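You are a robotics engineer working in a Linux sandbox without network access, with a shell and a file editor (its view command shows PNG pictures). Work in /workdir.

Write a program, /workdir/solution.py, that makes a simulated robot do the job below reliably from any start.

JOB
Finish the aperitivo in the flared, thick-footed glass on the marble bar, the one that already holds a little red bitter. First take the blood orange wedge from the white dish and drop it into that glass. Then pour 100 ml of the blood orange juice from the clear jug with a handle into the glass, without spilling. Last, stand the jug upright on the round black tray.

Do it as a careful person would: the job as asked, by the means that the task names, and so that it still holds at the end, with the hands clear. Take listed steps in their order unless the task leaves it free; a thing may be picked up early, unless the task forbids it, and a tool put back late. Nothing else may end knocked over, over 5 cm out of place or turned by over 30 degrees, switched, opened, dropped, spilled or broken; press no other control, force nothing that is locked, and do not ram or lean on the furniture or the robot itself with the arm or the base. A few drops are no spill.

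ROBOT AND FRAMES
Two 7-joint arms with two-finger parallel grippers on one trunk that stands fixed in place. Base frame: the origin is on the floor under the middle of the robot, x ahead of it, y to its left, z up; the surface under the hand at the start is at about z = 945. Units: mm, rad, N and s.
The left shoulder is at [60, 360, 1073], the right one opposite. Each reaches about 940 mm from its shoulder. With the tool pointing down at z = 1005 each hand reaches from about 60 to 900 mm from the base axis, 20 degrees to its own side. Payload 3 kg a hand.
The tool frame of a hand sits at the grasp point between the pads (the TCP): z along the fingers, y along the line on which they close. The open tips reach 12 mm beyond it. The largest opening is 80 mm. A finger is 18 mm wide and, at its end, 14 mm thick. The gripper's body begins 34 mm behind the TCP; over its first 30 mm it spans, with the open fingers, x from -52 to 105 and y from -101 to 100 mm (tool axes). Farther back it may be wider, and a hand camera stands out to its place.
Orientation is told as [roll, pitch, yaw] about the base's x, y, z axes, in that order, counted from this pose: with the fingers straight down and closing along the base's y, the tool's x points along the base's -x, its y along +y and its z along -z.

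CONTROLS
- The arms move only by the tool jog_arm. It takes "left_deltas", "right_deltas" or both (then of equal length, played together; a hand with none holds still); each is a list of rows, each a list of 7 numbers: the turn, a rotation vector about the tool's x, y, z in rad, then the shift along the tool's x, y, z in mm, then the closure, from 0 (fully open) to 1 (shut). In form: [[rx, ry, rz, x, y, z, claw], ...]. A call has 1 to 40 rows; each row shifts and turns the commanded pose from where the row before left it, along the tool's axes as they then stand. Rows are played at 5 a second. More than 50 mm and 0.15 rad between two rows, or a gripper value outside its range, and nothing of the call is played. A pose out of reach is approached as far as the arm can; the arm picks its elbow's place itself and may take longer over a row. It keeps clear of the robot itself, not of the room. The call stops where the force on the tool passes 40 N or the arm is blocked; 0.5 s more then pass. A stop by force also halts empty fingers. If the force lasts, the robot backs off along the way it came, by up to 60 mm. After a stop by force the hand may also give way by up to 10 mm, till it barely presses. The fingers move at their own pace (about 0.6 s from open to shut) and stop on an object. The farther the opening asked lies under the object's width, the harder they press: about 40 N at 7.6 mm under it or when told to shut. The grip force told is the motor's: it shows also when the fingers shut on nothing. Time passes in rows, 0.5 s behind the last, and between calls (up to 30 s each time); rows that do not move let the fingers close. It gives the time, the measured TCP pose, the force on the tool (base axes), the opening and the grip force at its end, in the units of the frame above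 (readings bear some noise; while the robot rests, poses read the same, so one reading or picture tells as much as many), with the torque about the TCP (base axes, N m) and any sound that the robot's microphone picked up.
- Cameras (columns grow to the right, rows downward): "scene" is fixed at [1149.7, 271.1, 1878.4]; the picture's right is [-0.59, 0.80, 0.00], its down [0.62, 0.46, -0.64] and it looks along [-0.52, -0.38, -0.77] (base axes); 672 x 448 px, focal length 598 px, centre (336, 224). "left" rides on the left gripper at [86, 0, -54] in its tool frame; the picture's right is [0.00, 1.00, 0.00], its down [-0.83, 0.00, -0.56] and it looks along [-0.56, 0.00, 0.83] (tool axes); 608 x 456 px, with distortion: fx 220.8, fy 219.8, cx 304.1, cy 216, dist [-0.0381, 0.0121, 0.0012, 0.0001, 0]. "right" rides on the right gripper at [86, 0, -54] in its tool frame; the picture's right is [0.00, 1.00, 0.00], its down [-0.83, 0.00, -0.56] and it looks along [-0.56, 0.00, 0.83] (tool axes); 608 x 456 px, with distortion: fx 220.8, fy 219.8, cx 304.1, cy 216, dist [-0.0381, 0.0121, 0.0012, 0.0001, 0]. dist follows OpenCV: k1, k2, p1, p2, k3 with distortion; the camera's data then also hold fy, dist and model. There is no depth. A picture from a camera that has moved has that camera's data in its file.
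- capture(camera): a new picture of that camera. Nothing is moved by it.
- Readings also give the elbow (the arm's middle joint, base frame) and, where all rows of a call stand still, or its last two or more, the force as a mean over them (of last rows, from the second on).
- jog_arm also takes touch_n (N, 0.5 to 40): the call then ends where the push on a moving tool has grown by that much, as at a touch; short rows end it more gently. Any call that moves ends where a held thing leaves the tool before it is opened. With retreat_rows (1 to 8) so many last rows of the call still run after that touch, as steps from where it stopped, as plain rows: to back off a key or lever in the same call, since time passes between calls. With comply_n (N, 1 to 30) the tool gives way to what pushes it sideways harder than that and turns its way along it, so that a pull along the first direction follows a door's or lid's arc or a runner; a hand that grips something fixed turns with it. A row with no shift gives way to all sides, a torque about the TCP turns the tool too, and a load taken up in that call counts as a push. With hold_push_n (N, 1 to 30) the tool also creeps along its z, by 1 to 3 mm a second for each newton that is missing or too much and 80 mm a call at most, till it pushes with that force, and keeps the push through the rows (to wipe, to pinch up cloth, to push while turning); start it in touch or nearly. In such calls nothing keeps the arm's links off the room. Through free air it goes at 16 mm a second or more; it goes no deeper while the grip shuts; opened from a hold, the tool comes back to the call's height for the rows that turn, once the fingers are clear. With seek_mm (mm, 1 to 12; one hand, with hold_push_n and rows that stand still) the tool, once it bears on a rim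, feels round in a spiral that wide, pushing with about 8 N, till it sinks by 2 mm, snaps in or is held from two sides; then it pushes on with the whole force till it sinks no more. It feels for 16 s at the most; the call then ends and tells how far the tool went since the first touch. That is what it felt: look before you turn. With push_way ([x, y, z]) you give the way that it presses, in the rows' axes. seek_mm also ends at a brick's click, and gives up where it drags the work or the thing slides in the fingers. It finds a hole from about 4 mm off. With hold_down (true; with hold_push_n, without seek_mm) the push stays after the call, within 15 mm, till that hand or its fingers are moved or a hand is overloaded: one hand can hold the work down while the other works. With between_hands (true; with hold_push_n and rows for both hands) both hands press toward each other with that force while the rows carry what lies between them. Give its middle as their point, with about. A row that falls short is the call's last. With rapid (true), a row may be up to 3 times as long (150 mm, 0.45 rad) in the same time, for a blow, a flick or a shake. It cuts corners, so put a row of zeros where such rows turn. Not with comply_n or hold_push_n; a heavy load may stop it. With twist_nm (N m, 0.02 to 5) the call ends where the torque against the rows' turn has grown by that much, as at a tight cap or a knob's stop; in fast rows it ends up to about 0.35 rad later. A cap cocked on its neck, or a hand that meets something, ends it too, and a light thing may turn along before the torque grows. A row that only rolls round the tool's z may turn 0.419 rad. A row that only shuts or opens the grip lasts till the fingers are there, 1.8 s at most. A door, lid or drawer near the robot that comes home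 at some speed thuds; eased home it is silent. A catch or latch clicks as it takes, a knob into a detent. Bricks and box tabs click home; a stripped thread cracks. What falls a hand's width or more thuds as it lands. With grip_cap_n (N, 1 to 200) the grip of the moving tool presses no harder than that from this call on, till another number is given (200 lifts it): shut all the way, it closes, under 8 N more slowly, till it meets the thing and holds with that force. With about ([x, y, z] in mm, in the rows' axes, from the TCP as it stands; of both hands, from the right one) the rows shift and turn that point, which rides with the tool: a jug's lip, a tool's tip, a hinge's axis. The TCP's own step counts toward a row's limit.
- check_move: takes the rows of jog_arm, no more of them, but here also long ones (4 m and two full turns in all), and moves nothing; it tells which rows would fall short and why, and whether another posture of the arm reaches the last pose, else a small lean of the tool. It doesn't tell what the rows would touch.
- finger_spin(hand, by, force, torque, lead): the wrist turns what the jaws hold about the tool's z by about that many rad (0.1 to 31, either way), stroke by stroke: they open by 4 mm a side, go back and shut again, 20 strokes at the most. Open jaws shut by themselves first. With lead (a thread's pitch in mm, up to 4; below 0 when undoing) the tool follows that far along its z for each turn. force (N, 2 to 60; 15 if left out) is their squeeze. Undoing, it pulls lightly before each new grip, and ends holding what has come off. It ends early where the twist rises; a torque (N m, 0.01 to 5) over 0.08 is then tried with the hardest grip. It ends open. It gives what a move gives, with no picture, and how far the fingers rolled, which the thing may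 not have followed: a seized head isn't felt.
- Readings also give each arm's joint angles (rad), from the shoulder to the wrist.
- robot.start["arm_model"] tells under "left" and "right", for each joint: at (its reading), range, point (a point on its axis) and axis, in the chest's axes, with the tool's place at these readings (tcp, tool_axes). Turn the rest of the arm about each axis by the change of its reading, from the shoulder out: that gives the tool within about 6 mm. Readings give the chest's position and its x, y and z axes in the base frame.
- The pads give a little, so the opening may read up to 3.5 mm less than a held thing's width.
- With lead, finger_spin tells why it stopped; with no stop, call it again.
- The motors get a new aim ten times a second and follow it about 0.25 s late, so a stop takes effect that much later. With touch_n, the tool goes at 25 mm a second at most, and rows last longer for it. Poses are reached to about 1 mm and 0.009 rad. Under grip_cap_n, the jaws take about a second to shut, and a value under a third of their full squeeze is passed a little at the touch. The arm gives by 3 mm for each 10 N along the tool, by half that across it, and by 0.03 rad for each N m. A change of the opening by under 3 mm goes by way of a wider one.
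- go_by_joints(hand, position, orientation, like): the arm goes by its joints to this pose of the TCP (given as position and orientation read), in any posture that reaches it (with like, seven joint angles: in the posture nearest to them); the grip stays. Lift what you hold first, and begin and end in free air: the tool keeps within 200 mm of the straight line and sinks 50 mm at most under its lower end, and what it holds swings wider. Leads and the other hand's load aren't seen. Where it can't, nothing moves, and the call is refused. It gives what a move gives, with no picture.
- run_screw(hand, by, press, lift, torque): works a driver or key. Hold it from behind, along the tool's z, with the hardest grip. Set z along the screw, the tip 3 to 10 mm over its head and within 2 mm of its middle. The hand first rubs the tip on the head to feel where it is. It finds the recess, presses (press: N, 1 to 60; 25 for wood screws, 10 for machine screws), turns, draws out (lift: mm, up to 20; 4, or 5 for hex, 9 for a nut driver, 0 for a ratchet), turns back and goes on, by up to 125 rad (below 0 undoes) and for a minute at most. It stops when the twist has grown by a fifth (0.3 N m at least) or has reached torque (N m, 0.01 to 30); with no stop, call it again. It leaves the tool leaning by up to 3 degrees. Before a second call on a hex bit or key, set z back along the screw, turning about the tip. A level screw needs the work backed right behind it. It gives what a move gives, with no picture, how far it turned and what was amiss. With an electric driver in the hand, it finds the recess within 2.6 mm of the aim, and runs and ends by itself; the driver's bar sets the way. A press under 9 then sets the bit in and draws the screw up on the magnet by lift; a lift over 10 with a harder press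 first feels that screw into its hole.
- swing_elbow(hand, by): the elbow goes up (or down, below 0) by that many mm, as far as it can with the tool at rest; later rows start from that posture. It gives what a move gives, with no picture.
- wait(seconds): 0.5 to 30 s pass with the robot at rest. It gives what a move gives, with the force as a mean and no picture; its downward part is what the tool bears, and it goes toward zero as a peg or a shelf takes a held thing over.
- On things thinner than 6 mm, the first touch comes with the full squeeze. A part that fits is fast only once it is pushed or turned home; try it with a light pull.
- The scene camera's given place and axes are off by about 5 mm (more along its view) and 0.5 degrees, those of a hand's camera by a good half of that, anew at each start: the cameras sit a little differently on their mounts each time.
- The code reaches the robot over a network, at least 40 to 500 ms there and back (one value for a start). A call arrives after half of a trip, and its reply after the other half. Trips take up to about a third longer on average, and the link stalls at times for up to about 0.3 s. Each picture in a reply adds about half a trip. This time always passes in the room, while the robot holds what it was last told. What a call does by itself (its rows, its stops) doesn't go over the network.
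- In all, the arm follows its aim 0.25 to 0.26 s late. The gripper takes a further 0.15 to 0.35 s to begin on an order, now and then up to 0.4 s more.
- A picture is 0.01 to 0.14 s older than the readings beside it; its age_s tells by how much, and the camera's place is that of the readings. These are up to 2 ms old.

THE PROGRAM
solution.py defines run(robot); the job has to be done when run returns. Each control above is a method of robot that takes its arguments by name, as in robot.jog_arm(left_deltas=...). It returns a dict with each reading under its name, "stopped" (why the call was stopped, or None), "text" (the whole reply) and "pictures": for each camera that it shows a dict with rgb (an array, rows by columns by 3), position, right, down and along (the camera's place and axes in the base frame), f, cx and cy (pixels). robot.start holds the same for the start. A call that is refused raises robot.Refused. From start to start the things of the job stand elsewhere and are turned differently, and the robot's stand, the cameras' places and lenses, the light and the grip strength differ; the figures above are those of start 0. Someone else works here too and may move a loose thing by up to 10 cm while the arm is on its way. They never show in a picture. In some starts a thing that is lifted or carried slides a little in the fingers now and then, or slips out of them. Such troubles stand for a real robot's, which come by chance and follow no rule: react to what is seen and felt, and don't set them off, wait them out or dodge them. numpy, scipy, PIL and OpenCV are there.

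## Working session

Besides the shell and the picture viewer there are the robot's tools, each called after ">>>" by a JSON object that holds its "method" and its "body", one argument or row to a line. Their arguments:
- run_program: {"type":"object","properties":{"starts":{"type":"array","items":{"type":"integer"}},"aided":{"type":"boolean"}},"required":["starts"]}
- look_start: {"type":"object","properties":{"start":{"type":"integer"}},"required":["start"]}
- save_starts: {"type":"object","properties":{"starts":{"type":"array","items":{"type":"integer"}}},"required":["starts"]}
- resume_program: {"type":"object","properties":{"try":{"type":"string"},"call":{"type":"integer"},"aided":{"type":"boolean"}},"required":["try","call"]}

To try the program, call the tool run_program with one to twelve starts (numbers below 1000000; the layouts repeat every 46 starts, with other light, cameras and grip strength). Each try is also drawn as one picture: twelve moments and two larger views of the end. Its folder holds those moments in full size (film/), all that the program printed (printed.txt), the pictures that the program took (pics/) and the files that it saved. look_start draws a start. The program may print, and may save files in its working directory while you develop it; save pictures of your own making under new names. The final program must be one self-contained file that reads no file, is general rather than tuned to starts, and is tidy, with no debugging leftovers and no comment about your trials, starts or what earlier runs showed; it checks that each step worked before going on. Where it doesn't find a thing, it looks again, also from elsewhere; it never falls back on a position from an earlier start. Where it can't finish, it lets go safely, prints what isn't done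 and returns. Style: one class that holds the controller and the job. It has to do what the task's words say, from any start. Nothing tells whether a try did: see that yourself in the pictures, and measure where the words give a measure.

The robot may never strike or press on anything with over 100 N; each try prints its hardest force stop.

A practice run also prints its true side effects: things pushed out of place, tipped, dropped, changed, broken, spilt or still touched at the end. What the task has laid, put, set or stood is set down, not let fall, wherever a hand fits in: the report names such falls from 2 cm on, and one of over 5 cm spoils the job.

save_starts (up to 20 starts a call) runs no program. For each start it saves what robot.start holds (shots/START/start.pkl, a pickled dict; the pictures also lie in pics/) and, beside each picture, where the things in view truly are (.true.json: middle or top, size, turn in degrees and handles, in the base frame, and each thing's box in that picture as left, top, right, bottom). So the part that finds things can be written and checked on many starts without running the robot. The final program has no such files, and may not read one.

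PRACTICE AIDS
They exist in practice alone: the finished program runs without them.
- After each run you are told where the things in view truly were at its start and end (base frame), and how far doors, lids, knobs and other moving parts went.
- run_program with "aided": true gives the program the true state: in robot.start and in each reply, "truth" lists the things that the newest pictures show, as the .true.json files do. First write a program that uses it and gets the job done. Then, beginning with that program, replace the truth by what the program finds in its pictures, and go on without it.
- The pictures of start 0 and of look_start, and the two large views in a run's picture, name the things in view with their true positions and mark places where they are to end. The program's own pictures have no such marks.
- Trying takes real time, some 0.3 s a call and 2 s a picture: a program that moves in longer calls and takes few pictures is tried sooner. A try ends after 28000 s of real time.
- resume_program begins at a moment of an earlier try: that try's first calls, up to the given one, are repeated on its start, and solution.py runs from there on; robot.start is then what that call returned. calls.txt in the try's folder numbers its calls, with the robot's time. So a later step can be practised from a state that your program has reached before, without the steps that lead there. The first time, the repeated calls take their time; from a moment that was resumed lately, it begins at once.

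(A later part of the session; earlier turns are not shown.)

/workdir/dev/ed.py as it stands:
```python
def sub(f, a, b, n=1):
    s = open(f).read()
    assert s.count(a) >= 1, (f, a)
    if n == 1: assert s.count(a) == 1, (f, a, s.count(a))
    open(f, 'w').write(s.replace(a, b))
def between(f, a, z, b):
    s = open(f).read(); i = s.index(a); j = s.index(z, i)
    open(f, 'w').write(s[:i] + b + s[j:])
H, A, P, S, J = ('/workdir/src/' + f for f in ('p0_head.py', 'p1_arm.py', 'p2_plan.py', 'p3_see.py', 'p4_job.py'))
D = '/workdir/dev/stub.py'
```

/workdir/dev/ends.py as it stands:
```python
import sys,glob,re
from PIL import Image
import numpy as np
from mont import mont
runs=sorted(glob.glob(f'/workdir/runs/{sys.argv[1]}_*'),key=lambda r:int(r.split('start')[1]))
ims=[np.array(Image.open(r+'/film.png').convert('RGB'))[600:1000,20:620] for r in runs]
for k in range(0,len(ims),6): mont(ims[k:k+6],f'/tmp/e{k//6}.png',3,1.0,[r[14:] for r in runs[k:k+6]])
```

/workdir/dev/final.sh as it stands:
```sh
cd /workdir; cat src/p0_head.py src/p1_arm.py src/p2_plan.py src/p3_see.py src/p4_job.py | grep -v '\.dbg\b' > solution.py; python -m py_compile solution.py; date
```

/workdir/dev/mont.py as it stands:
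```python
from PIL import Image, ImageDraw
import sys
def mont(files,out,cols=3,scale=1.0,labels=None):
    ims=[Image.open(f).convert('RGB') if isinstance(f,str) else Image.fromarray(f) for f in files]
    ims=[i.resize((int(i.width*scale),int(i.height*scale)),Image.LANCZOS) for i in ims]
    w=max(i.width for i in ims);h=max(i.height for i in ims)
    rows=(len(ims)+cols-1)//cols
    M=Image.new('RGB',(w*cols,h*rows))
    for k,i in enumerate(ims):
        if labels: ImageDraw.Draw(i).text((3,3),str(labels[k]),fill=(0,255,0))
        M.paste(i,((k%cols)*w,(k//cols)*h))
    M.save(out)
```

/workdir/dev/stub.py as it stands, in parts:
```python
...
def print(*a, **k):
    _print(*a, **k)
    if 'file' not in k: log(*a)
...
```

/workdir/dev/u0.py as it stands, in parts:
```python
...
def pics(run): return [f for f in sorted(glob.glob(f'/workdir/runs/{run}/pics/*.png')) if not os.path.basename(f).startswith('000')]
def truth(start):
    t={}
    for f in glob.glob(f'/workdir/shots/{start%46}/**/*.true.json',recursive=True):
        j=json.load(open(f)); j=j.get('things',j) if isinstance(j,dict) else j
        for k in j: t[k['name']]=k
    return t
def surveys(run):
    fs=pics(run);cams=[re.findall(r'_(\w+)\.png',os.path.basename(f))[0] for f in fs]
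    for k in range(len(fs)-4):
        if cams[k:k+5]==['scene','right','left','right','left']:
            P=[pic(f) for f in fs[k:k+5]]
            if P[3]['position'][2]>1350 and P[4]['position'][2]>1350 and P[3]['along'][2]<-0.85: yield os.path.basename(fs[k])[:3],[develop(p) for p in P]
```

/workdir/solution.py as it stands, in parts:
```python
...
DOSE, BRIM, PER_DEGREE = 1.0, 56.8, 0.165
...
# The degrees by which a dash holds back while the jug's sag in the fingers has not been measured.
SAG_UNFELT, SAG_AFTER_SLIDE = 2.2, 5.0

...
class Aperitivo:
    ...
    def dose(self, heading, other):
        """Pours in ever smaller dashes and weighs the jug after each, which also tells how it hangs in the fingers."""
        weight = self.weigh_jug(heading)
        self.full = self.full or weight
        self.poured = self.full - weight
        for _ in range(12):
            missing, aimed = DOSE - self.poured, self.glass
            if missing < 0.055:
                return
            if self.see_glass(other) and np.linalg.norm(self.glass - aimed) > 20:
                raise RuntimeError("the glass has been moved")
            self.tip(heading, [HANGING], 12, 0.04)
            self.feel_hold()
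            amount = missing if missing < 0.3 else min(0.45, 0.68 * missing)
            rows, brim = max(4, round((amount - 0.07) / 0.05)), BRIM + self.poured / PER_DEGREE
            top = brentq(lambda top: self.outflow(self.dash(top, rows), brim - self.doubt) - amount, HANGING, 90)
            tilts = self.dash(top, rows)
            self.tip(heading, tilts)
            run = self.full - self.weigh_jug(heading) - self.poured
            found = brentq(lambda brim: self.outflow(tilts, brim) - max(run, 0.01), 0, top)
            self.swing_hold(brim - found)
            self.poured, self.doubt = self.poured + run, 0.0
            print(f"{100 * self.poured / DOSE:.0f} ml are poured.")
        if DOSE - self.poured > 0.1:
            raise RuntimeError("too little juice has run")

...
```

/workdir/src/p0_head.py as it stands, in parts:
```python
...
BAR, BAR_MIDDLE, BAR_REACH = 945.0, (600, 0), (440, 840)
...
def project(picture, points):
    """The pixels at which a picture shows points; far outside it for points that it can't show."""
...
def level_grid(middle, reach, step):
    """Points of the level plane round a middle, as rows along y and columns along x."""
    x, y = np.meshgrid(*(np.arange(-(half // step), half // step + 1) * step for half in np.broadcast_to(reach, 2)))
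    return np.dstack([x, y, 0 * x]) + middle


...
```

View /tmp/a.png

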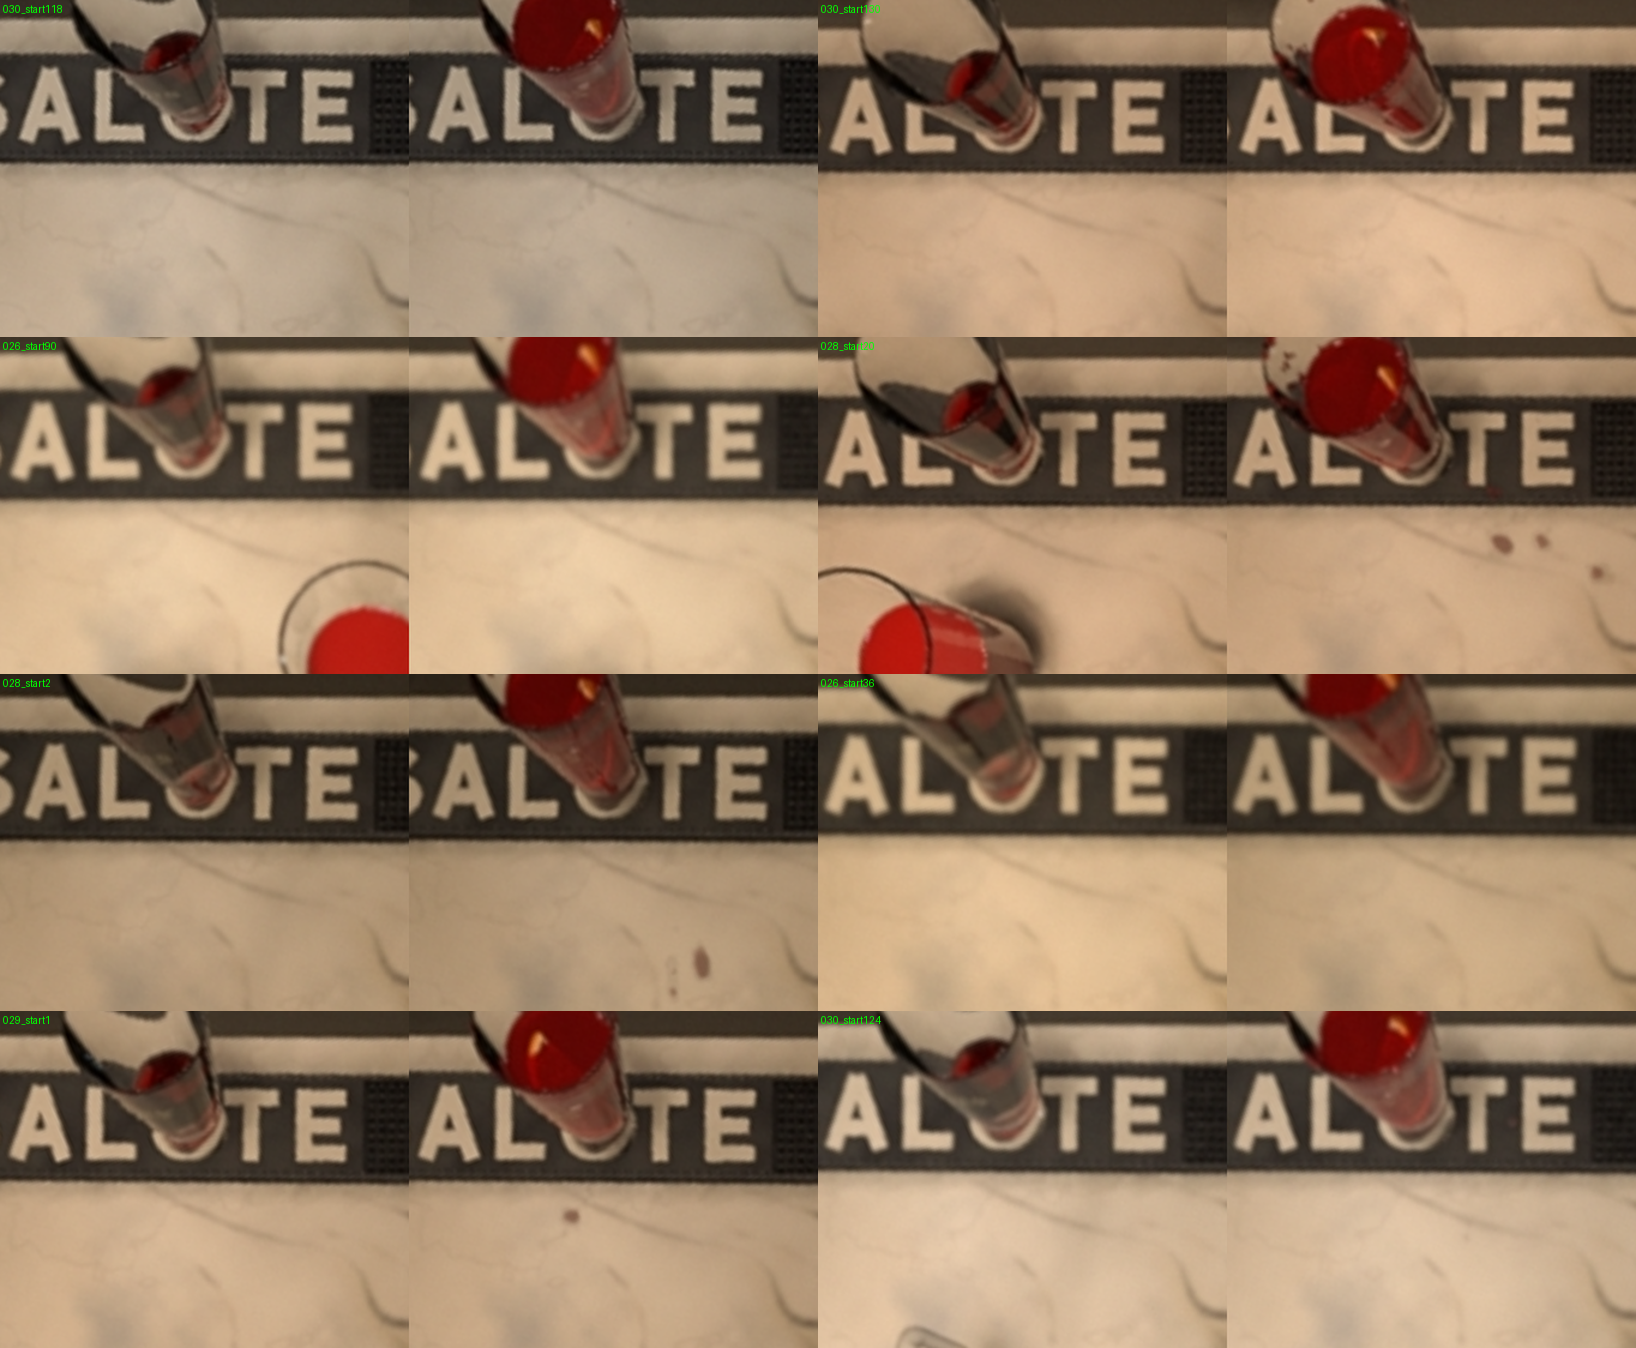

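```bash
cd /workdir/dev; cat > d1.py <<'E'
import numpy as np
from scipy.optimize import brentq
BRIM,PER,H=56.8,0.165,47.
def flow(tilts,brim,th=0.05):
    run,tilt,tr,pk=0.,tilts[0],0.,0.
    for aim in np.interp(np.arange(0,len(tilts),0.1),np.arange(len(tilts)),tilts):
        tilt+=0.2*(aim-tilt);d=0.016*max(PER*(tilt-brim)-run,0)**2;run+=d;tr+=d*(d*50<th);pk=max(pk,d*50)
    return run,tr,pk
def dash(top,rows):
    s=top-0.32*rows
    return np.concatenate([l[1:] for l in (np.linspace(H,s,7),np.linspace(s,top,rows+1),np.linspace(top,H,6))])
def sim(rng,sag,doubt,new,probe=0.27,prow=4):
    # sag: true tilt minus believed
    true=0;poured=0;bias=rng.normal(0,.02);tr=0;n=0;sure=False;pk=0
    for _ in range(12):
        missing=1-poured
        if missing<0.055:break
        amount=missing if missing<0.3 else min(0.45,0.68*missing)
        rows=max(4,round((amount-0.07)/0.05))
        if new and not sure: amount=min(amount,probe);rows=prow
        brim=BRIM+poured/PER
        top=brentq(lambda t:flow(dash(t,rows),brim-doubt)[0]-amount,H,90);T=dash(top,rows)
        sag+=rng.normal(0,0.4)
        r,t,p=flow(T,BRIM+true/PER-sag);true+=r;tr+=t;n+=1;pk=max(pk,p)
        run=true+bias+rng.normal(0,.02)-poured
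        found=brentq(lambda b:flow(T,b)[0]-max(run,.01),0,top)
        sag-=brim-found;poured+=run;doubt=0;sure=run>0.08
    return true,tr,n,pk
rng=np.random.default_rng(0)
for name,sags,cfg in (('unfelt',(-1,0,0.7,2,3.7,5,6),((2.2,0),(0.5,1),(1.0,1),(1.0,1,0.25,3))),('slide',(-4.5,-3,-1.5,0,2,3.5,5),((5,0),(3,1),(2,1),(2,1,0.25,3)))):
    for c in cfg:
        print(name,c)
        for s in sags:
            R=np.array([sim(rng,s,*c) for _ in range(25)])
            print('  sag %4.1f  ml %3.0f..%3.0f  trickle %.1f max %.1f  n %.1f peak %.2f'%(s,100*R[:,0].min(),100*R[:,0].max(),100*R[:,1].mean(),100*R[:,1].max(),R[:,2].mean(),R[:,3].mean()))
E
timeout 550 python d1.py
```

```text
unfelt (2.2, 0)
  sag -1.0  ml  91..110  trickle 3.1 max 4.6  n 4.0 peak 0.31
  sag  0.0  ml  92..111  trickle 2.2 max 3.1  n 3.9 peak 0.31
  sag  0.7  ml  95..108  trickle 1.5 max 2.2  n 3.5 peak 0.29
  sag  2.0  ml  94..112  trickle 1.3 max 3.1  n 3.2 peak 0.30
  sag  3.7  ml  94..111  trickle 1.2 max 2.4  n 2.8 peak 0.40
  sag  5.0  ml  91..110  trickle 0.8 max 1.4  n 1.9 peak 0.59
  sag  6.0  ml  94..110  trickle 0.6 max 2.2  n 1.1 peak 0.71
unfelt (0.5, 1)
  sag -1.0  ml  95..111  trickle 1.5 max 2.0  n 3.9 peak 0.32
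  sag  0.0  ml  94..106  trickle 1.4 max 2.2  n 3.8 peak 0.30
  sag  0.7  ml  93..114  trickle 1.4 max 2.4  n 3.5 peak 0.32
  sag  2.0  ml  96..111  trickle 1.3 max 2.7  n 3.2 peak 0.46
  sag  3.7  ml  95..111  trickle 1.1 max 2.5  n 2.8 peak 0.69
  sag  5.0  ml  93..107  trickle 0.9 max 2.0  n 2.1 peak 0.87
  sag  6.0  ml  94..109  trickle 0.6 max 2.0  n 1.2 peak 0.99
unfelt (1.0, 1)
  sag -1.0  ml  94..111  trickle 1.9 max 3.3  n 4.1 peak 0.32
  sag  0.0  ml  91..107  trickle 1.6 max 3.4  n 3.8 peak 0.31
  sag  0.7  ml  93..112  trickle 1.4 max 2.4  n 3.6 peak 0.31
  sag  2.0  ml  93..107  trickle 1.2 max 2.6  n 3.1 peak 0.40
  sag  3.7  ml  92..113  trickle 1.3 max 2.3  n 3.0 peak 0.62
  sag  5.0  ml  94..109  trickle 1.0 max 2.4  n 2.2 peak 0.79
  sag  6.0  ml  94..110  trickle 0.8 max 2.3  n 1.7 peak 0.93
unfelt (1.0, 1, 0.25, 3)
  sag -1.0  ml  90..111  trickle 1.6 max 1.9  n 3.9 peak 0.34
  sag  0.0  ml  92..111  trickle 1.6 max 2.5  n 3.8 peak 0.33
  sag  0.7  ml  94..109  trickle 1.3 max 2.0  n 3.5 peak 0.33
  sag  2.0  ml  88..110  trickle 1.2 max 1.9  n 3.2 peak 0.43
  sag  3.7  ml  92..109  trickle 1.4 max 2.8  n 3.2 peak 0.68
  sag  5.0  ml  93..107  trickle 0.9 max 2.6  n 2.2 peak 0.86
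  sag  6.0  ml  92..110  trickle 0.8 max 1.5  n 1.9 peak 0.97
slide (5, 0)
  sag -4.5  ml  93..113  trickle 2.2 max 3.2  n 5.2 peak 0.30
  sag -3.0  ml  95..111  trickle 2.9 max 3.7  n 4.9 peak 0.31
  sag -1.5  ml  94..109  trickle 1.9 max 3.0  n 4.7 peak 0.31
  sag  0.0  ml  91..107  trickle 1.9 max 3.2  n 4.2 peak 0.29
  sag  2.0  ml  92..106  trickle 2.9 max 3.3  n 3.9 peak 0.31
  sag  3.5  ml  92..105  trickle 1.7 max 2.5  n 3.4 peak 0.31
  sag  5.0  ml  97..111  trickle 1.3 max 2.2  n 3.0 peak 0.31
slide (3, 1)
  sag -4.5  ml  89..111  trickle 2.1 max 4.1  n 5.4 peak 0.32
  sag -3.0  ml  92..112  trickle 2.4 max 3.8  n 5.2 peak 0.33
  sag -1.5  ml  92..105  trickle 1.8 max 3.5  n 4.7 peak 0.32
  sag  0.0  ml  95..107  trickle 2.8 max 4.1  n 4.4 peak 0.31
  sag  2.0  ml  93..107  trickle 1.7 max 2.3  n 3.9 peak 0.30
  sag  3.5  ml  90..109  trickle 1.4 max 2.9  n 3.2 peak 0.34
  sag  5.0  ml  93..114  trickle 1.3 max 2.4  n 3.1 peak 0.50
slide (2, 1)
  sag -4.5  ml  94..115  trickle 2.7 max 4.0  n 5.4 peak 0.33
  sag -3.0  ml  93..106  trickle 1.7 max 3.4  n 5.0 peak 0.31
  sag -1.5  ml  92..107  trickle 2.4 max 3.4  n 4.3 peak 0.32
  sag  0.0  ml  95..113  trickle 2.0 max 3.8  n 4.2 peak 0.33
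  sag  2.0  ml  92..106  trickle 1.4 max 2.4  n 3.5 peak 0.31
  sag  3.5  ml  93..107  trickle 1.3 max 2.1  n 3.1 peak 0.45
  sag  5.0  ml  95..113  trickle 1.2 max 2.3  n 2.9 peak 0.64
slide (2, 1, 0.25, 3)
  sag -4.5  ml  95..113  trickle 2.3 max 3.2  n 5.4 peak 0.35
  sag -3.0  ml  92..116  trickle 1.7 max 3.2  n 5.0 peak 0.31
  sag -1.5  ml  93..110  trickle 2.6 max 4.1  n 4.5 peak 0.34
  sag  0.0  ml  91..110  trickle 1.7 max 2.5  n 4.0 peak 0.36
  sag  2.0  ml  91..115  trickle 1.4 max 2.6  n 3.6 peak 0.33
  sag  3.5  ml  95..110  trickle 1.2 max 1.7  n 3.1 peak 0.50
  sag  5.0  ml  93..109  trickle 1.2 max 2.3  n 3.0 peak 0.68
```

```bash
cd /workdir/dev; python - <<'E'
from ed import *
sub(H, 'SAG_UNFELT, SAG_AFTER_SLIDE = 2.2, 5.0', 'SAG_UNFELT, SAG_AFTER_SLIDE = 0.7, 3.0')
sub(J, '''            amount = missing if missing < 0.3 else min(0.45, 0.68 * missing)
''', '''            most = 0.27 if self.doubt or self.poured < 0.1 else 0.45
            amount = min(most, missing if missing < 0.3 else 0.68 * missing)
''')
sub(J, '"""Pours in ever smaller dashes and weighs', '"""Pours in dashes, the first a short one, and weighs')
sub(J, 'the jug after each, which also tells how it hangs in the fingers."""', 'the jug after each, which also tells how it hangs."""')
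sub(J, '{100 * self.poured / DOSE:.0f}', '{100 * max(self.poured, 0) / DOSE:.0f}')
E
cd ..; sh dev/final.sh; awk 'length>120{print FNR": "$0}' solution.py; grep -n "def dose" -A28 solution.py; grep -n "def garnish" -A16 solution.py; grep -n "def survey" -A24 solution.py
```

```text
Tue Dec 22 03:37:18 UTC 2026
1102:    def dose(self, heading, other):
1103-        """Pours in dashes, the first a short one, and weighs the jug after each, which also tells how it hangs."""
1104-        weight = self.weigh_jug(heading)
1105-        self.full = self.full or weight
1106-        self.poured = self.full - weight
1107-        for _ in range(12):
1108-            missing, aimed = DOSE - self.poured, self.glass
1109-            if missing < 0.055:
1110-                return
1111-            if self.see_glass(other) and np.linalg.norm(self.glass - aimed) > 20:
1112-                raise RuntimeError("the glass has been moved")
1113-            self.tip(heading, [HANGING], 12, 0.04)
1114-            self.feel_hold()
1115-            most = 0.27 if self.doubt or self.poured < 0.1 else 0.45
1116-            amount = min(most, missing if missing < 0.3 else 0.68 * missing)
1117-            rows, brim = max(4, round((amount - 0.07) / 0.05)), BRIM + self.poured / PER_DEGREE
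1118-            top = brentq(lambda top: self.outflow(self.dash(top, rows), brim - self.doubt) - amount, HANGING, 90)
1119-            tilts = self.dash(top, rows)
1120-            self.tip(heading, tilts)
1121-            run = self.full - self.weigh_jug(heading) - self.poured
1122-            found = brentq(lambda brim: self.outflow(tilts, brim) - max(run, 0.01), 0, top)
1123-            self.swing_hold(brim - found)
1124-            self.poured, self.doubt = self.poured + run, 0.0
1125-            print(f"{100 * max(self.poured, 0) / DOSE:.0f} ml are poured.")
1126-        if DOSE - self.poured > 0.1:
1127-            raise RuntimeError("too little juice has run")
1128-
1129-    def pour(self):
1130-        if self.attempt:
928:    def garnish(self):
929-        pictures = self.survey()
930-        place = self.find_wedge(pictures)
931-        wedges = [self.locate_wedge(picture, place) for picture in pictures[-2:] if place is not None]
932-        wedges = [wedge for wedge in wedges if wedge is not None and np.linalg.norm(wedge[:2, 3] - place[:2]) < 30]
933-        if self.wedge is not None and not wedges and self.wedge_is_in_glass():
934-            return
935-        if place is None or (self.wedge is not None and not wedges):
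936-            raise RuntimeError("the wedge is not to be seen")
937-        lengthwise = bearing(wedges[-1][:2, 0]) if wedges else 0
938-        self.wedge = shift(*place[:2], self.floor_at(place) + WEDGE_GRIP) @ turn(2, lengthwise)
939-        hand = self.take_wedge()
940-        way = self.plan_drop(hand, self.joints(hand)[None], self.aim[hand])[1]
941-        if way is None:
942-            raise RuntimeError("the glass is out of reach")
943-        planned = self.glass
944-        for k, pose in enumerate(way):
815:    def survey(self):
816-        """Finds the things on the bar. While one is missing, the hands look again from elsewhere."""
817-        for hand in HANDS:
818-            self.park(hand)
819-        pictures = [self.capture(camera) for camera in ("scene", *HANDS)]
820-        for x, y in ((660, 120), (560, 330), (760, -40)):
821-            for hand in HANDS:
822-                self.view([hand], (x, np.sign(self.shoulder[hand][1]) * y, BAR), [(0, up, 470) for up in (85, 75, 65)])
823-                pictures.append(self.capture(hand))
824-                self.park(hand)
825-            tray, jug = self.find_tray(pictures), self.find_jug(pictures)
826-            dish = self.find_wedge(pictures) if self.wedge is None else self.dish
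827-            if tray is None or jug is None or dish is None:
828-                continue
829-            self.tray, self.dish = tray, dish
830-            self.jug = shift(*jug[:2], self.floor_at(jug))
831-            glass = self.find_glass(pictures)
832-            if glass is not None:
833-                self.glass = glass
834-                return pictures
835-        raise RuntimeError("the tray, the jug, the wedge or the glass is not to be seen")
836-
837-    def see_glass(self, camera):
838-        """Tells whether the glass is seen. A hand's camera updates its place; the scene's can only confirm it."""
839-        score, glass = self.fit_glass([self.capture(camera)], self.glass, 120)
```

>>> {"method": "run_program", "body": {
  "starts": [126,133,134,135,137,140,142,145,149,152,153,155],
  "aided": false
}}

```text
start 126: the program ran to its end; ended at 464 s after 127 calls; force stops 0; side effects: none; picture: runs/031_start126/film.png
truly, at the start (base frame, mm): blood orange wedge middle [626.0, 21.0, 966.0], turned -90.0 degrees; rocks glass middle [888.0, 21.0, 1014.0], turned -118.0 degrees; juice jug middle [669.0, -238.0, 1020.0], turned -34.0 degrees; round tray middle [570.0, -539.0, 957.0], turned -90.0 degrees; jigger middle [530.0, 221.0, 986.0], turned -90.0 degrees; garnish dish middle [610.0, 21.0, 957.0], turned -90.0 degrees
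truly, at the end (base frame, mm): rocks glass middle [888.0, 21.0, 1014.0], turned -118.0 degrees; juice jug middle [537.0, -502.0, 1024.0], turned -48.0 degrees; round tray middle [570.0, -539.0, 957.0], turned -90.0 degrees
31 ml are poured.
72 ml are poured.
101 ml are poured.
The aperitivo is finished.

start 133: the program ran to its end; ended at 506 s after 134 calls; force stops 0; side effects: none; picture: runs/031_start133/film.png
truly, at the start (base frame, mm): blood orange wedge middle [626.0, -3.0, 966.0], turned -90.0 degrees; rocks glass middle [888.0, -29.0, 1014.0], turned -118.0 degrees; juice jug middle [681.0, -242.0, 1020.0], turned -131.0 degrees; round tray middle [570.0, -563.0, 957.0], turned -90.0 degrees; jigger middle [530.0, 197.0, 986.0], turned -90.0 degrees
truly, at the end (base frame, mm): rocks glass middle [888.0, -29.0, 1014.0], turned -118.0 degrees; juice jug middle [557.0, -547.0, 1024.0], turned -48.0 degrees; round tray middle [570.0, -563.0, 957.0], turned -90.0 degrees
21 ml are poured.
68 ml are poured.
94 ml are poured.
99 ml are poured.
The aperitivo is finished.

start 134: the program ran to its end; ended at 582 s after 124 calls; force stops 0; side effects: none; picture: runs/031_start134/film.png
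truly, at the start (base frame, mm): blood orange wedge middle [576.0, 143.0, 966.0], turned -90.0 degrees; rocks glass middle [838.0, 21.0, 1014.0], turned -118.0 degrees; juice jug middle [628.0, -60.0, 1020.0], turned 48.0 degrees; round tray middle [562.0, -397.0, 957.0], turned -88.0 degrees; garnish dish middle [560.0, 143.0, 957.0], turned -90.0 degrees
truly, at the end (base frame, mm): blood orange wedge middle [853.0, 25.0, 1012.0], turned -45.0 degrees; rocks glass middle [838.0, 21.0, 1014.0], turned -118.0 degrees; juice jug middle [560.0, -385.0, 1024.0], turned -31.0 degrees; round tray middle [562.0, -397.0, 957.0], turned -88.0 degrees
The jug has slid in the fingers.
6 ml are poured.
22 ml are poured.
63 ml are poured.
91 ml are poured.
101 ml are poured.
The aperitivo is finished.

start 135: the program ran to its end; ended at 484 s after 127 calls; force stops 0; side effects: none; picture: runs/031_start135/film.png
truly, at the start (base frame, mm): blood orange wedge middle [647.0, 210.0, 966.0], turned -90.0 degrees; rocks glass middle [838.0, 21.0, 1014.0], turned -118.0 degrees; juice jug middle [571.0, 10.0, 1020.0], turned 153.0 degrees; round tray middle [448.0, -417.0, 957.0], turned 75.0 degrees
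truly, at the end (base frame, mm): rocks glass middle [838.0, 21.0, 1014.0], turned -118.0 degrees; juice jug middle [439.0, -411.0, 1024.0], turned 25.0 degrees; round tray middle [448.0, -417.0, 957.0], turned 75.0 degrees
29 ml are poured.
75 ml are poured.
101 ml are poured.
The aperitivo is finished.

start 137: the program ran to its end; ended at 501 s after 127 calls; force stops 0; side effects: none; picture: runs/031_start137/film.png
truly, at the start (base frame, mm): blood orange wedge middle [488.0, 260.0, 966.0], turned -90.0 degrees; rocks glass middle [888.0, 71.0, 1014.0], turned -118.0 degrees; juice jug middle [562.0, 59.0, 1020.0], turned -121.0 degrees; round tray middle [553.0, -377.0, 957.0], turned 114.0 degrees; garnish dish middle [472.0, 260.0, 957.0], turned -90.0 degrees
truly, at the end (base frame, mm): rocks glass middle [888.0, 71.0, 1014.0], turned -118.0 degrees; juice jug middle [538.0, -361.0, 1024.0], turned -28.0 degrees; round tray middle [553.0, -377.0, 957.0], turned 114.0 degrees; jigger middle [392.0, 460.0, 986.0], turned -90.0 degrees
28 ml are poured.
72 ml are poured.
101 ml are poured.
The aperitivo is finished.

start 140: the program ran to its end; ended at 480 s after 131 calls; force stops 0; side effects: none; picture: runs/031_start140/film.png
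truly, at the start (base frame, mm): blood orange wedge middle [677.0, 346.0, 966.0], turned -90.0 degrees; rocks glass middle [938.0, 71.0, 1014.0], turned -118.0 degrees; juice jug middle [606.0, 79.0, 1020.0], turned 50.0 degrees; round tray middle [553.0, -372.0, 957.0], turned -110.0 degrees; garnish dish middle [660.0, 346.0, 957.0], turned -90.0 degrees; jigger middle [580.0, 546.0, 986.0], turned -90.0 degrees
truly, at the end (base frame, mm): rocks glass middle [938.0, 71.0, 1014.0], turned -118.0 degrees; juice jug middle [500.0, -302.0, 1024.0], turned -41.0 degrees; round tray middle [553.0, -372.0, 957.0], turned -110.0 degrees
32 ml are poured.
74 ml are poured.
102 ml are poured.
The aperitivo is finished.

start 142: the program ran to its end; ended at 570 s after 141 calls; force stops 0; side effects: none; picture: runs/031_start142/film.png
truly, at the start (base frame, mm): blood orange wedge middle [488.0, 260.0, 966.0], turned -90.0 degrees; rocks glass middle [888.0, 71.0, 1014.0], turned -118.0 degrees; juice jug middle [713.0, 74.0, 1020.0], turned -90.0 degrees; round tray middle [621.0, -300.0, 957.0], turned 14.0 degrees; garnish dish middle [472.0, 260.0, 957.0], turned -90.0 degrees; jigger middle [392.0, 460.0, 986.0], turned -90.0 degrees
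truly, at the end (base frame, mm): rocks glass middle [888.0, 71.0, 1014.0], turned -118.0 degrees; juice jug middle [586.0, -261.0, 1024.0], turned -69.0 degrees; round tray middle [621.0, -300.0, 957.0], turned 15.0 degrees; jigger middle [392.0, 460.0, 986.0], turned -90.0 degrees
The jug has slid in the fingers.
0 ml are poured.
0 ml are poured.
30 ml are poured.
71 ml are poured.
104 ml are poured.
The aperitivo is finished.

start 145: the program ran to its end; ended at 514 s after 134 calls; force stops 0; side effects: none; picture: runs/031_start145/film.png
truly, at the start (base frame, mm): blood orange wedge middle [577.0, 220.0, 966.0], turned -90.0 degrees; rocks glass middle [838.0, -29.0, 1014.0], turned -118.0 degrees; juice jug middle [679.0, 0.0, 1020.0], turned -141.0 degrees; round tray middle [497.0, -434.0, 957.0], turned -89.0 degrees; garnish dish middle [560.0, 220.0, 957.0], turned -90.0 degrees
truly, at the end (base frame, mm): rocks glass middle [838.0, -29.0, 1014.0], turned -118.0 degrees; juice jug middle [474.0, -422.0, 1024.0], turned -40.0 degrees; round tray middle [497.0, -434.0, 957.0], turned -89.0 degrees; jigger middle [480.0, 420.0, 986.0], turned -90.0 degrees
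26 ml are poured.
69 ml are poured.
94 ml are poured.
102 ml are poured.
The aperitivo is finished.

start 149: the program ran to its end; ended at 519 s after 135 calls; force stops 0; side effects: none; picture: runs/031_start149/film.png
truly, at the start (base frame, mm): blood orange wedge middle [627.0, 361.0, 966.0], turned -90.0 degrees; rocks glass middle [888.0, 71.0, 1014.0], turned -118.0 degrees; juice jug middle [702.0, 83.0, 1020.0], turned 50.0 degrees; round tray middle [498.0, -337.0, 957.0], turned -171.0 degrees
truly, at the end (base frame, mm): rocks glass middle [888.0, 71.0, 1014.0], turned -118.0 degrees; juice jug middle [497.0, -324.0, 1024.0], turned -104.0 degrees; round tray middle [498.0, -337.0, 957.0], turned -171.0 degrees
22 ml are poured.
70 ml are poured.
92 ml are poured.
102 ml are poured.
The aperitivo is finished.

start 152: the program ran to its end; ended at 471 s after 127 calls; force stops 0; side effects: none; picture: runs/031_start152/film.png
truly, at the start (base frame, mm): blood orange wedge middle [535.0, 160.0, 966.0], turned -90.0 degrees; rocks glass middle [838.0, -29.0, 1014.0], turned -118.0 degrees; juice jug middle [471.0, -112.0, 1020.0], turned 15.0 degrees; round tray middle [415.0, -412.0, 957.0], turned -6.0 degrees; garnish dish middle [518.0, 160.0, 957.0], turned -90.0 degrees; jigger middle [438.0, 360.0, 986.0], turned -90.0 degrees
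truly, at the end (base frame, mm): rocks glass middle [838.0, -29.0, 1014.0], turned -118.0 degrees; juice jug middle [392.0, -365.0, 1024.0], turned -50.0 degrees; round tray middle [415.0, -412.0, 957.0], turned -6.0 degrees; jigger middle [438.0, 360.0, 986.0], turned -90.0 degrees
30 ml are poured.
73 ml are poured.
104 ml are poured.
The aperitivo is finished.

start 153: the program ran to its end; ended at 510 s after 127 calls; force stops 0; side effects: none; picture: runs/031_start153/film.png
truly, at the start (base frame, mm): blood orange wedge middle [627.0, 246.0, 966.0], turned -90.0 degrees; rocks glass middle [888.0, 21.0, 1014.0], turned -118.0 degrees; juice jug middle [711.0, 68.0, 1020.0], turned 88.0 degrees; round tray middle [528.0, -338.0, 957.0], turned -44.0 degrees
truly, at the end (base frame, mm): rocks glass middle [888.0, 21.0, 1014.0], turned -118.0 degrees; juice jug middle [514.0, -320.0, 1024.0], turned -26.0 degrees; round tray middle [528.0, -338.0, 957.0], turned -44.0 degrees
29 ml are poured.
74 ml are poured.
95 ml are poured.
The aperitivo is finished.

start 155: the program ran to its end; ended at 573 s after 134 calls; force stops 0; side effects: none; picture: runs/031_start155/film.png
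truly, at the start (base frame, mm): blood orange wedge middle [626.0, 302.0, 966.0], turned -90.0 degrees; rocks glass middle [888.0, 71.0, 1014.0], turned -118.0 degrees; juice jug middle [505.0, -19.0, 1020.0], turned -113.0 degrees; round tray middle [514.0, -423.0, 957.0], turned -67.0 degrees
truly, at the end (base frame, mm): rocks glass middle [888.0, 71.0, 1014.0], turned -118.0 degrees; juice jug middle [479.0, -380.0, 1024.0], turned -37.0 degrees; round tray middle [514.0, -423.0, 957.0], turned -67.0 degrees
12 ml are poured.
59 ml are poured.
88 ml are poured.
104 ml are poured.
The aperitivo is finished.
```

```bash
cd /workdir/dev; python ends.py 031; cat > ba.py <<'E'
import sys
from u0 import *
runs=sorted([os.path.basename(r) for r in glob.glob(f'/workdir/runs/{sys.argv[1]}_*')],key=lambda r:int(r.split('start')[1]))
ims=[]
for r in runs:
    S=list(surveys(r));t=truth(int(r.split('start')[1]));g=np.array(t['rocks glass']['centre'],float)
    row=[]
    for p in (S[0][1][3],S[-1][1][3]):
        grid=level_grid((g[0]-10,g[1],BAR),(170,140),1)
        im=cv2.remap(p['rgb'],project(p,grid).astype(np.float32),None,cv2.INTER_CUBIC)
        row.append(np.ascontiguousarray(im.transpose(1,0,2)[::-1,::-1]))
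    ims.append(np.hstack(row))
mont(ims,'/tmp/a.png',3,1.0,runs)
E
python ba.py 031
```

```text
(no output)
```

View /tmp/a.png

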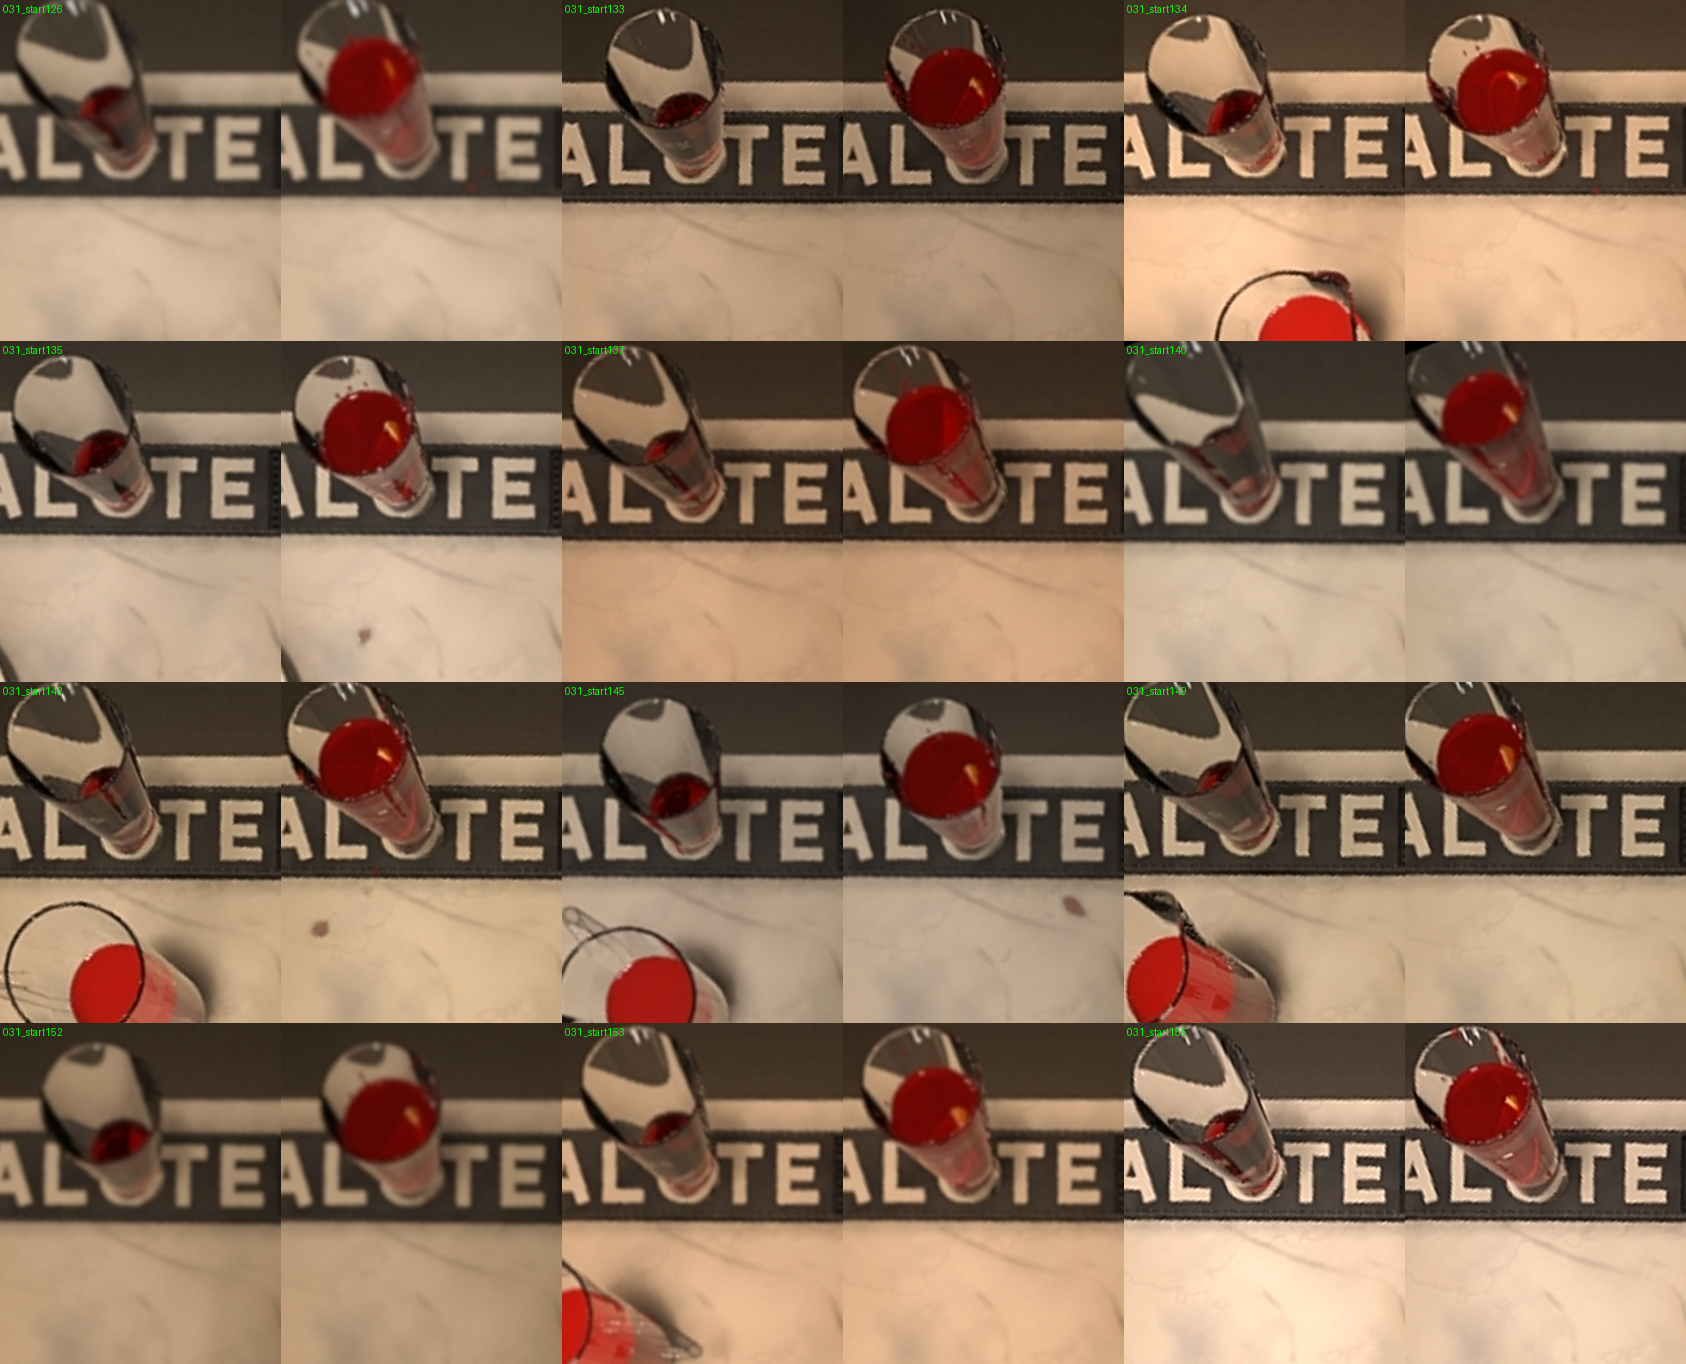

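View /tmp/e0.png

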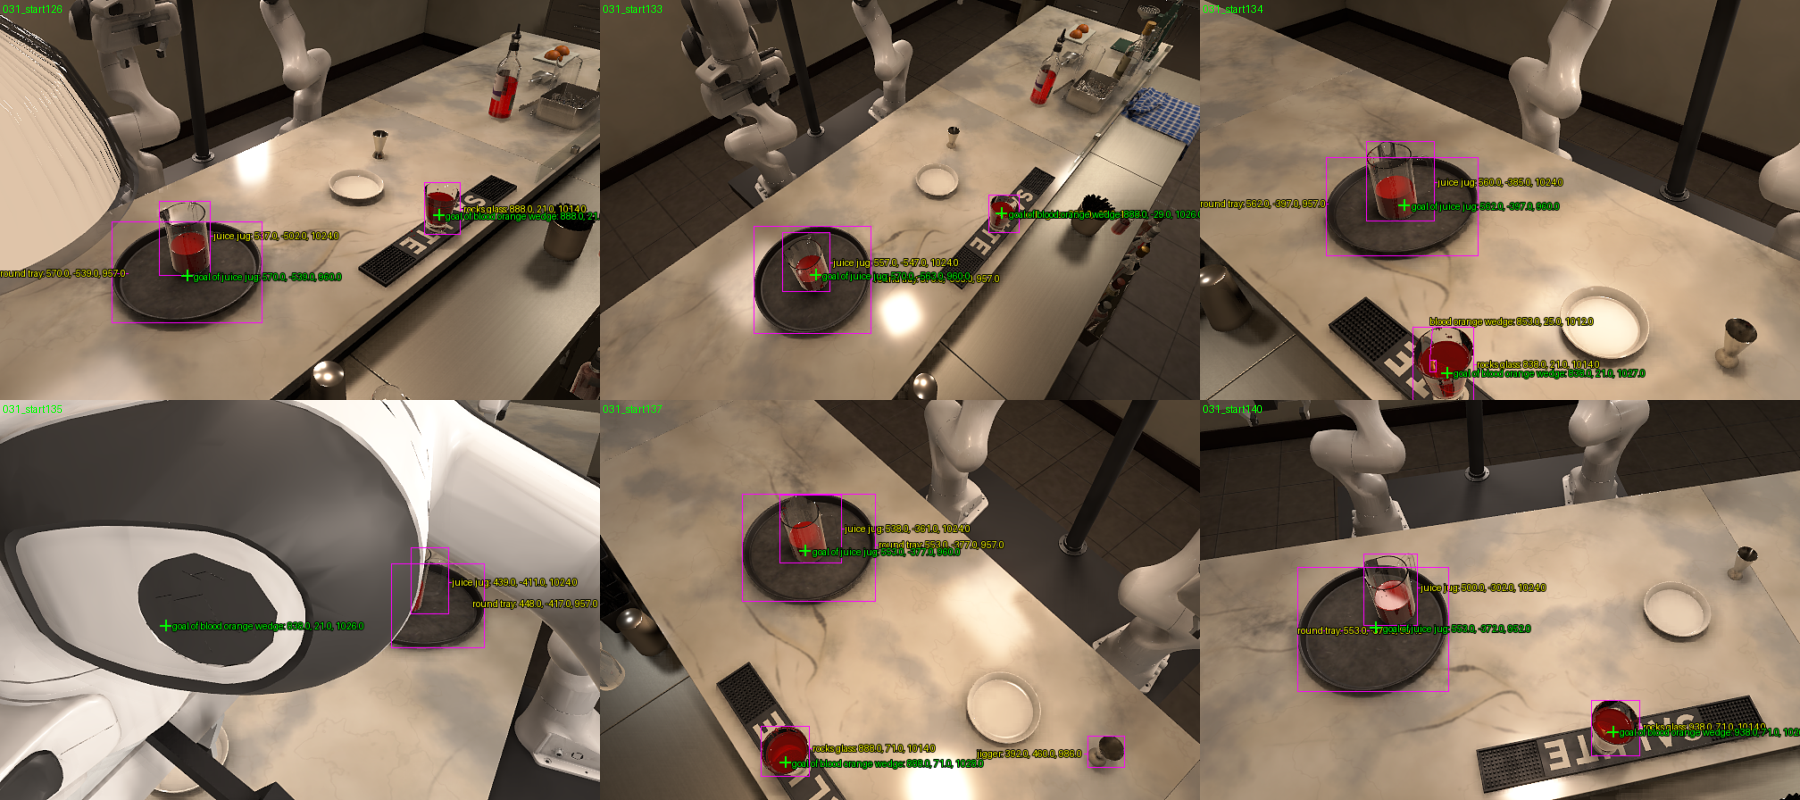

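View /tmp/e1.png

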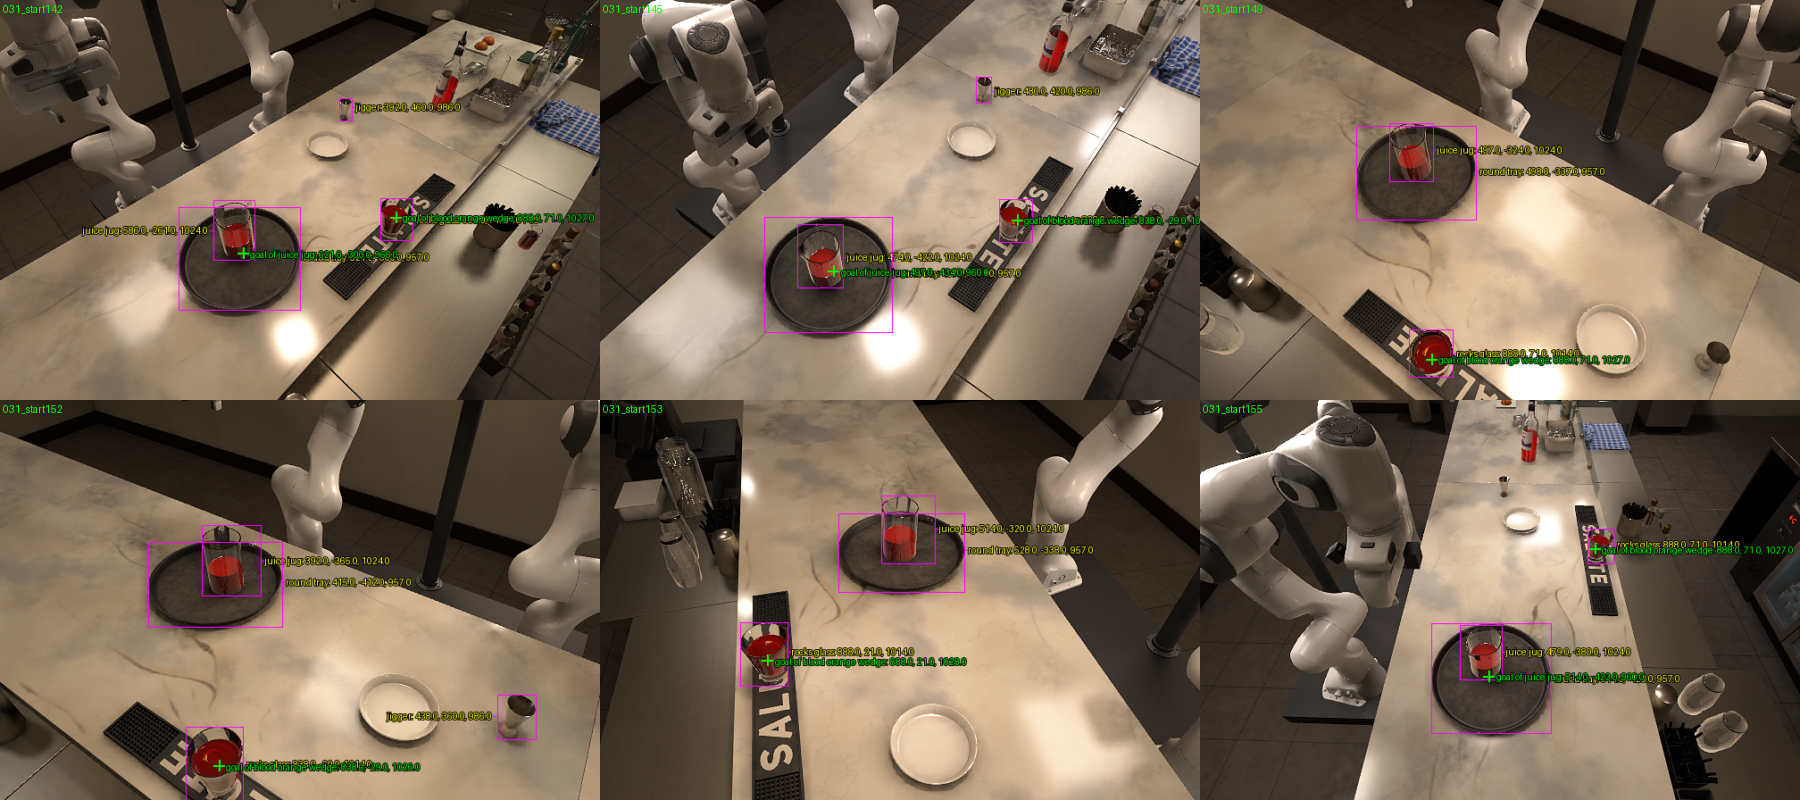

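```bash
cd /workdir/dev; cp ../solution.py ../solution_031.txt; cp -r ../src ../src_031; python - <<'E'
from u0 import *
fs=pics('031_start137');print([os.path.basename(f) for f in fs])
mont([fs[k] for k in (7,8,9)]+[fs[-1]],'/tmp/a.png',2,1.0)
E
```

```text
['003_scene.png', '004_right.png', '005_left.png', '008_right.png', '012_left.png', '019_left.png', '021_left.png', '032_left.png', '034_left.png', '040_left.png', '047_right.png', '050_right.png', '057_right.png', '073_right.png', '075_right.png', '084_right.png', '094_left.png', '104_left.png', '113_left.png', '122_left.png', '133_scene.png', '134_right.png', '135_left.png', '137_scene.png', '138_right.png', '139_left.png', '151_scene.png', '152_right.png', '153_left.png', '155_right.png', '158_left.png']
```

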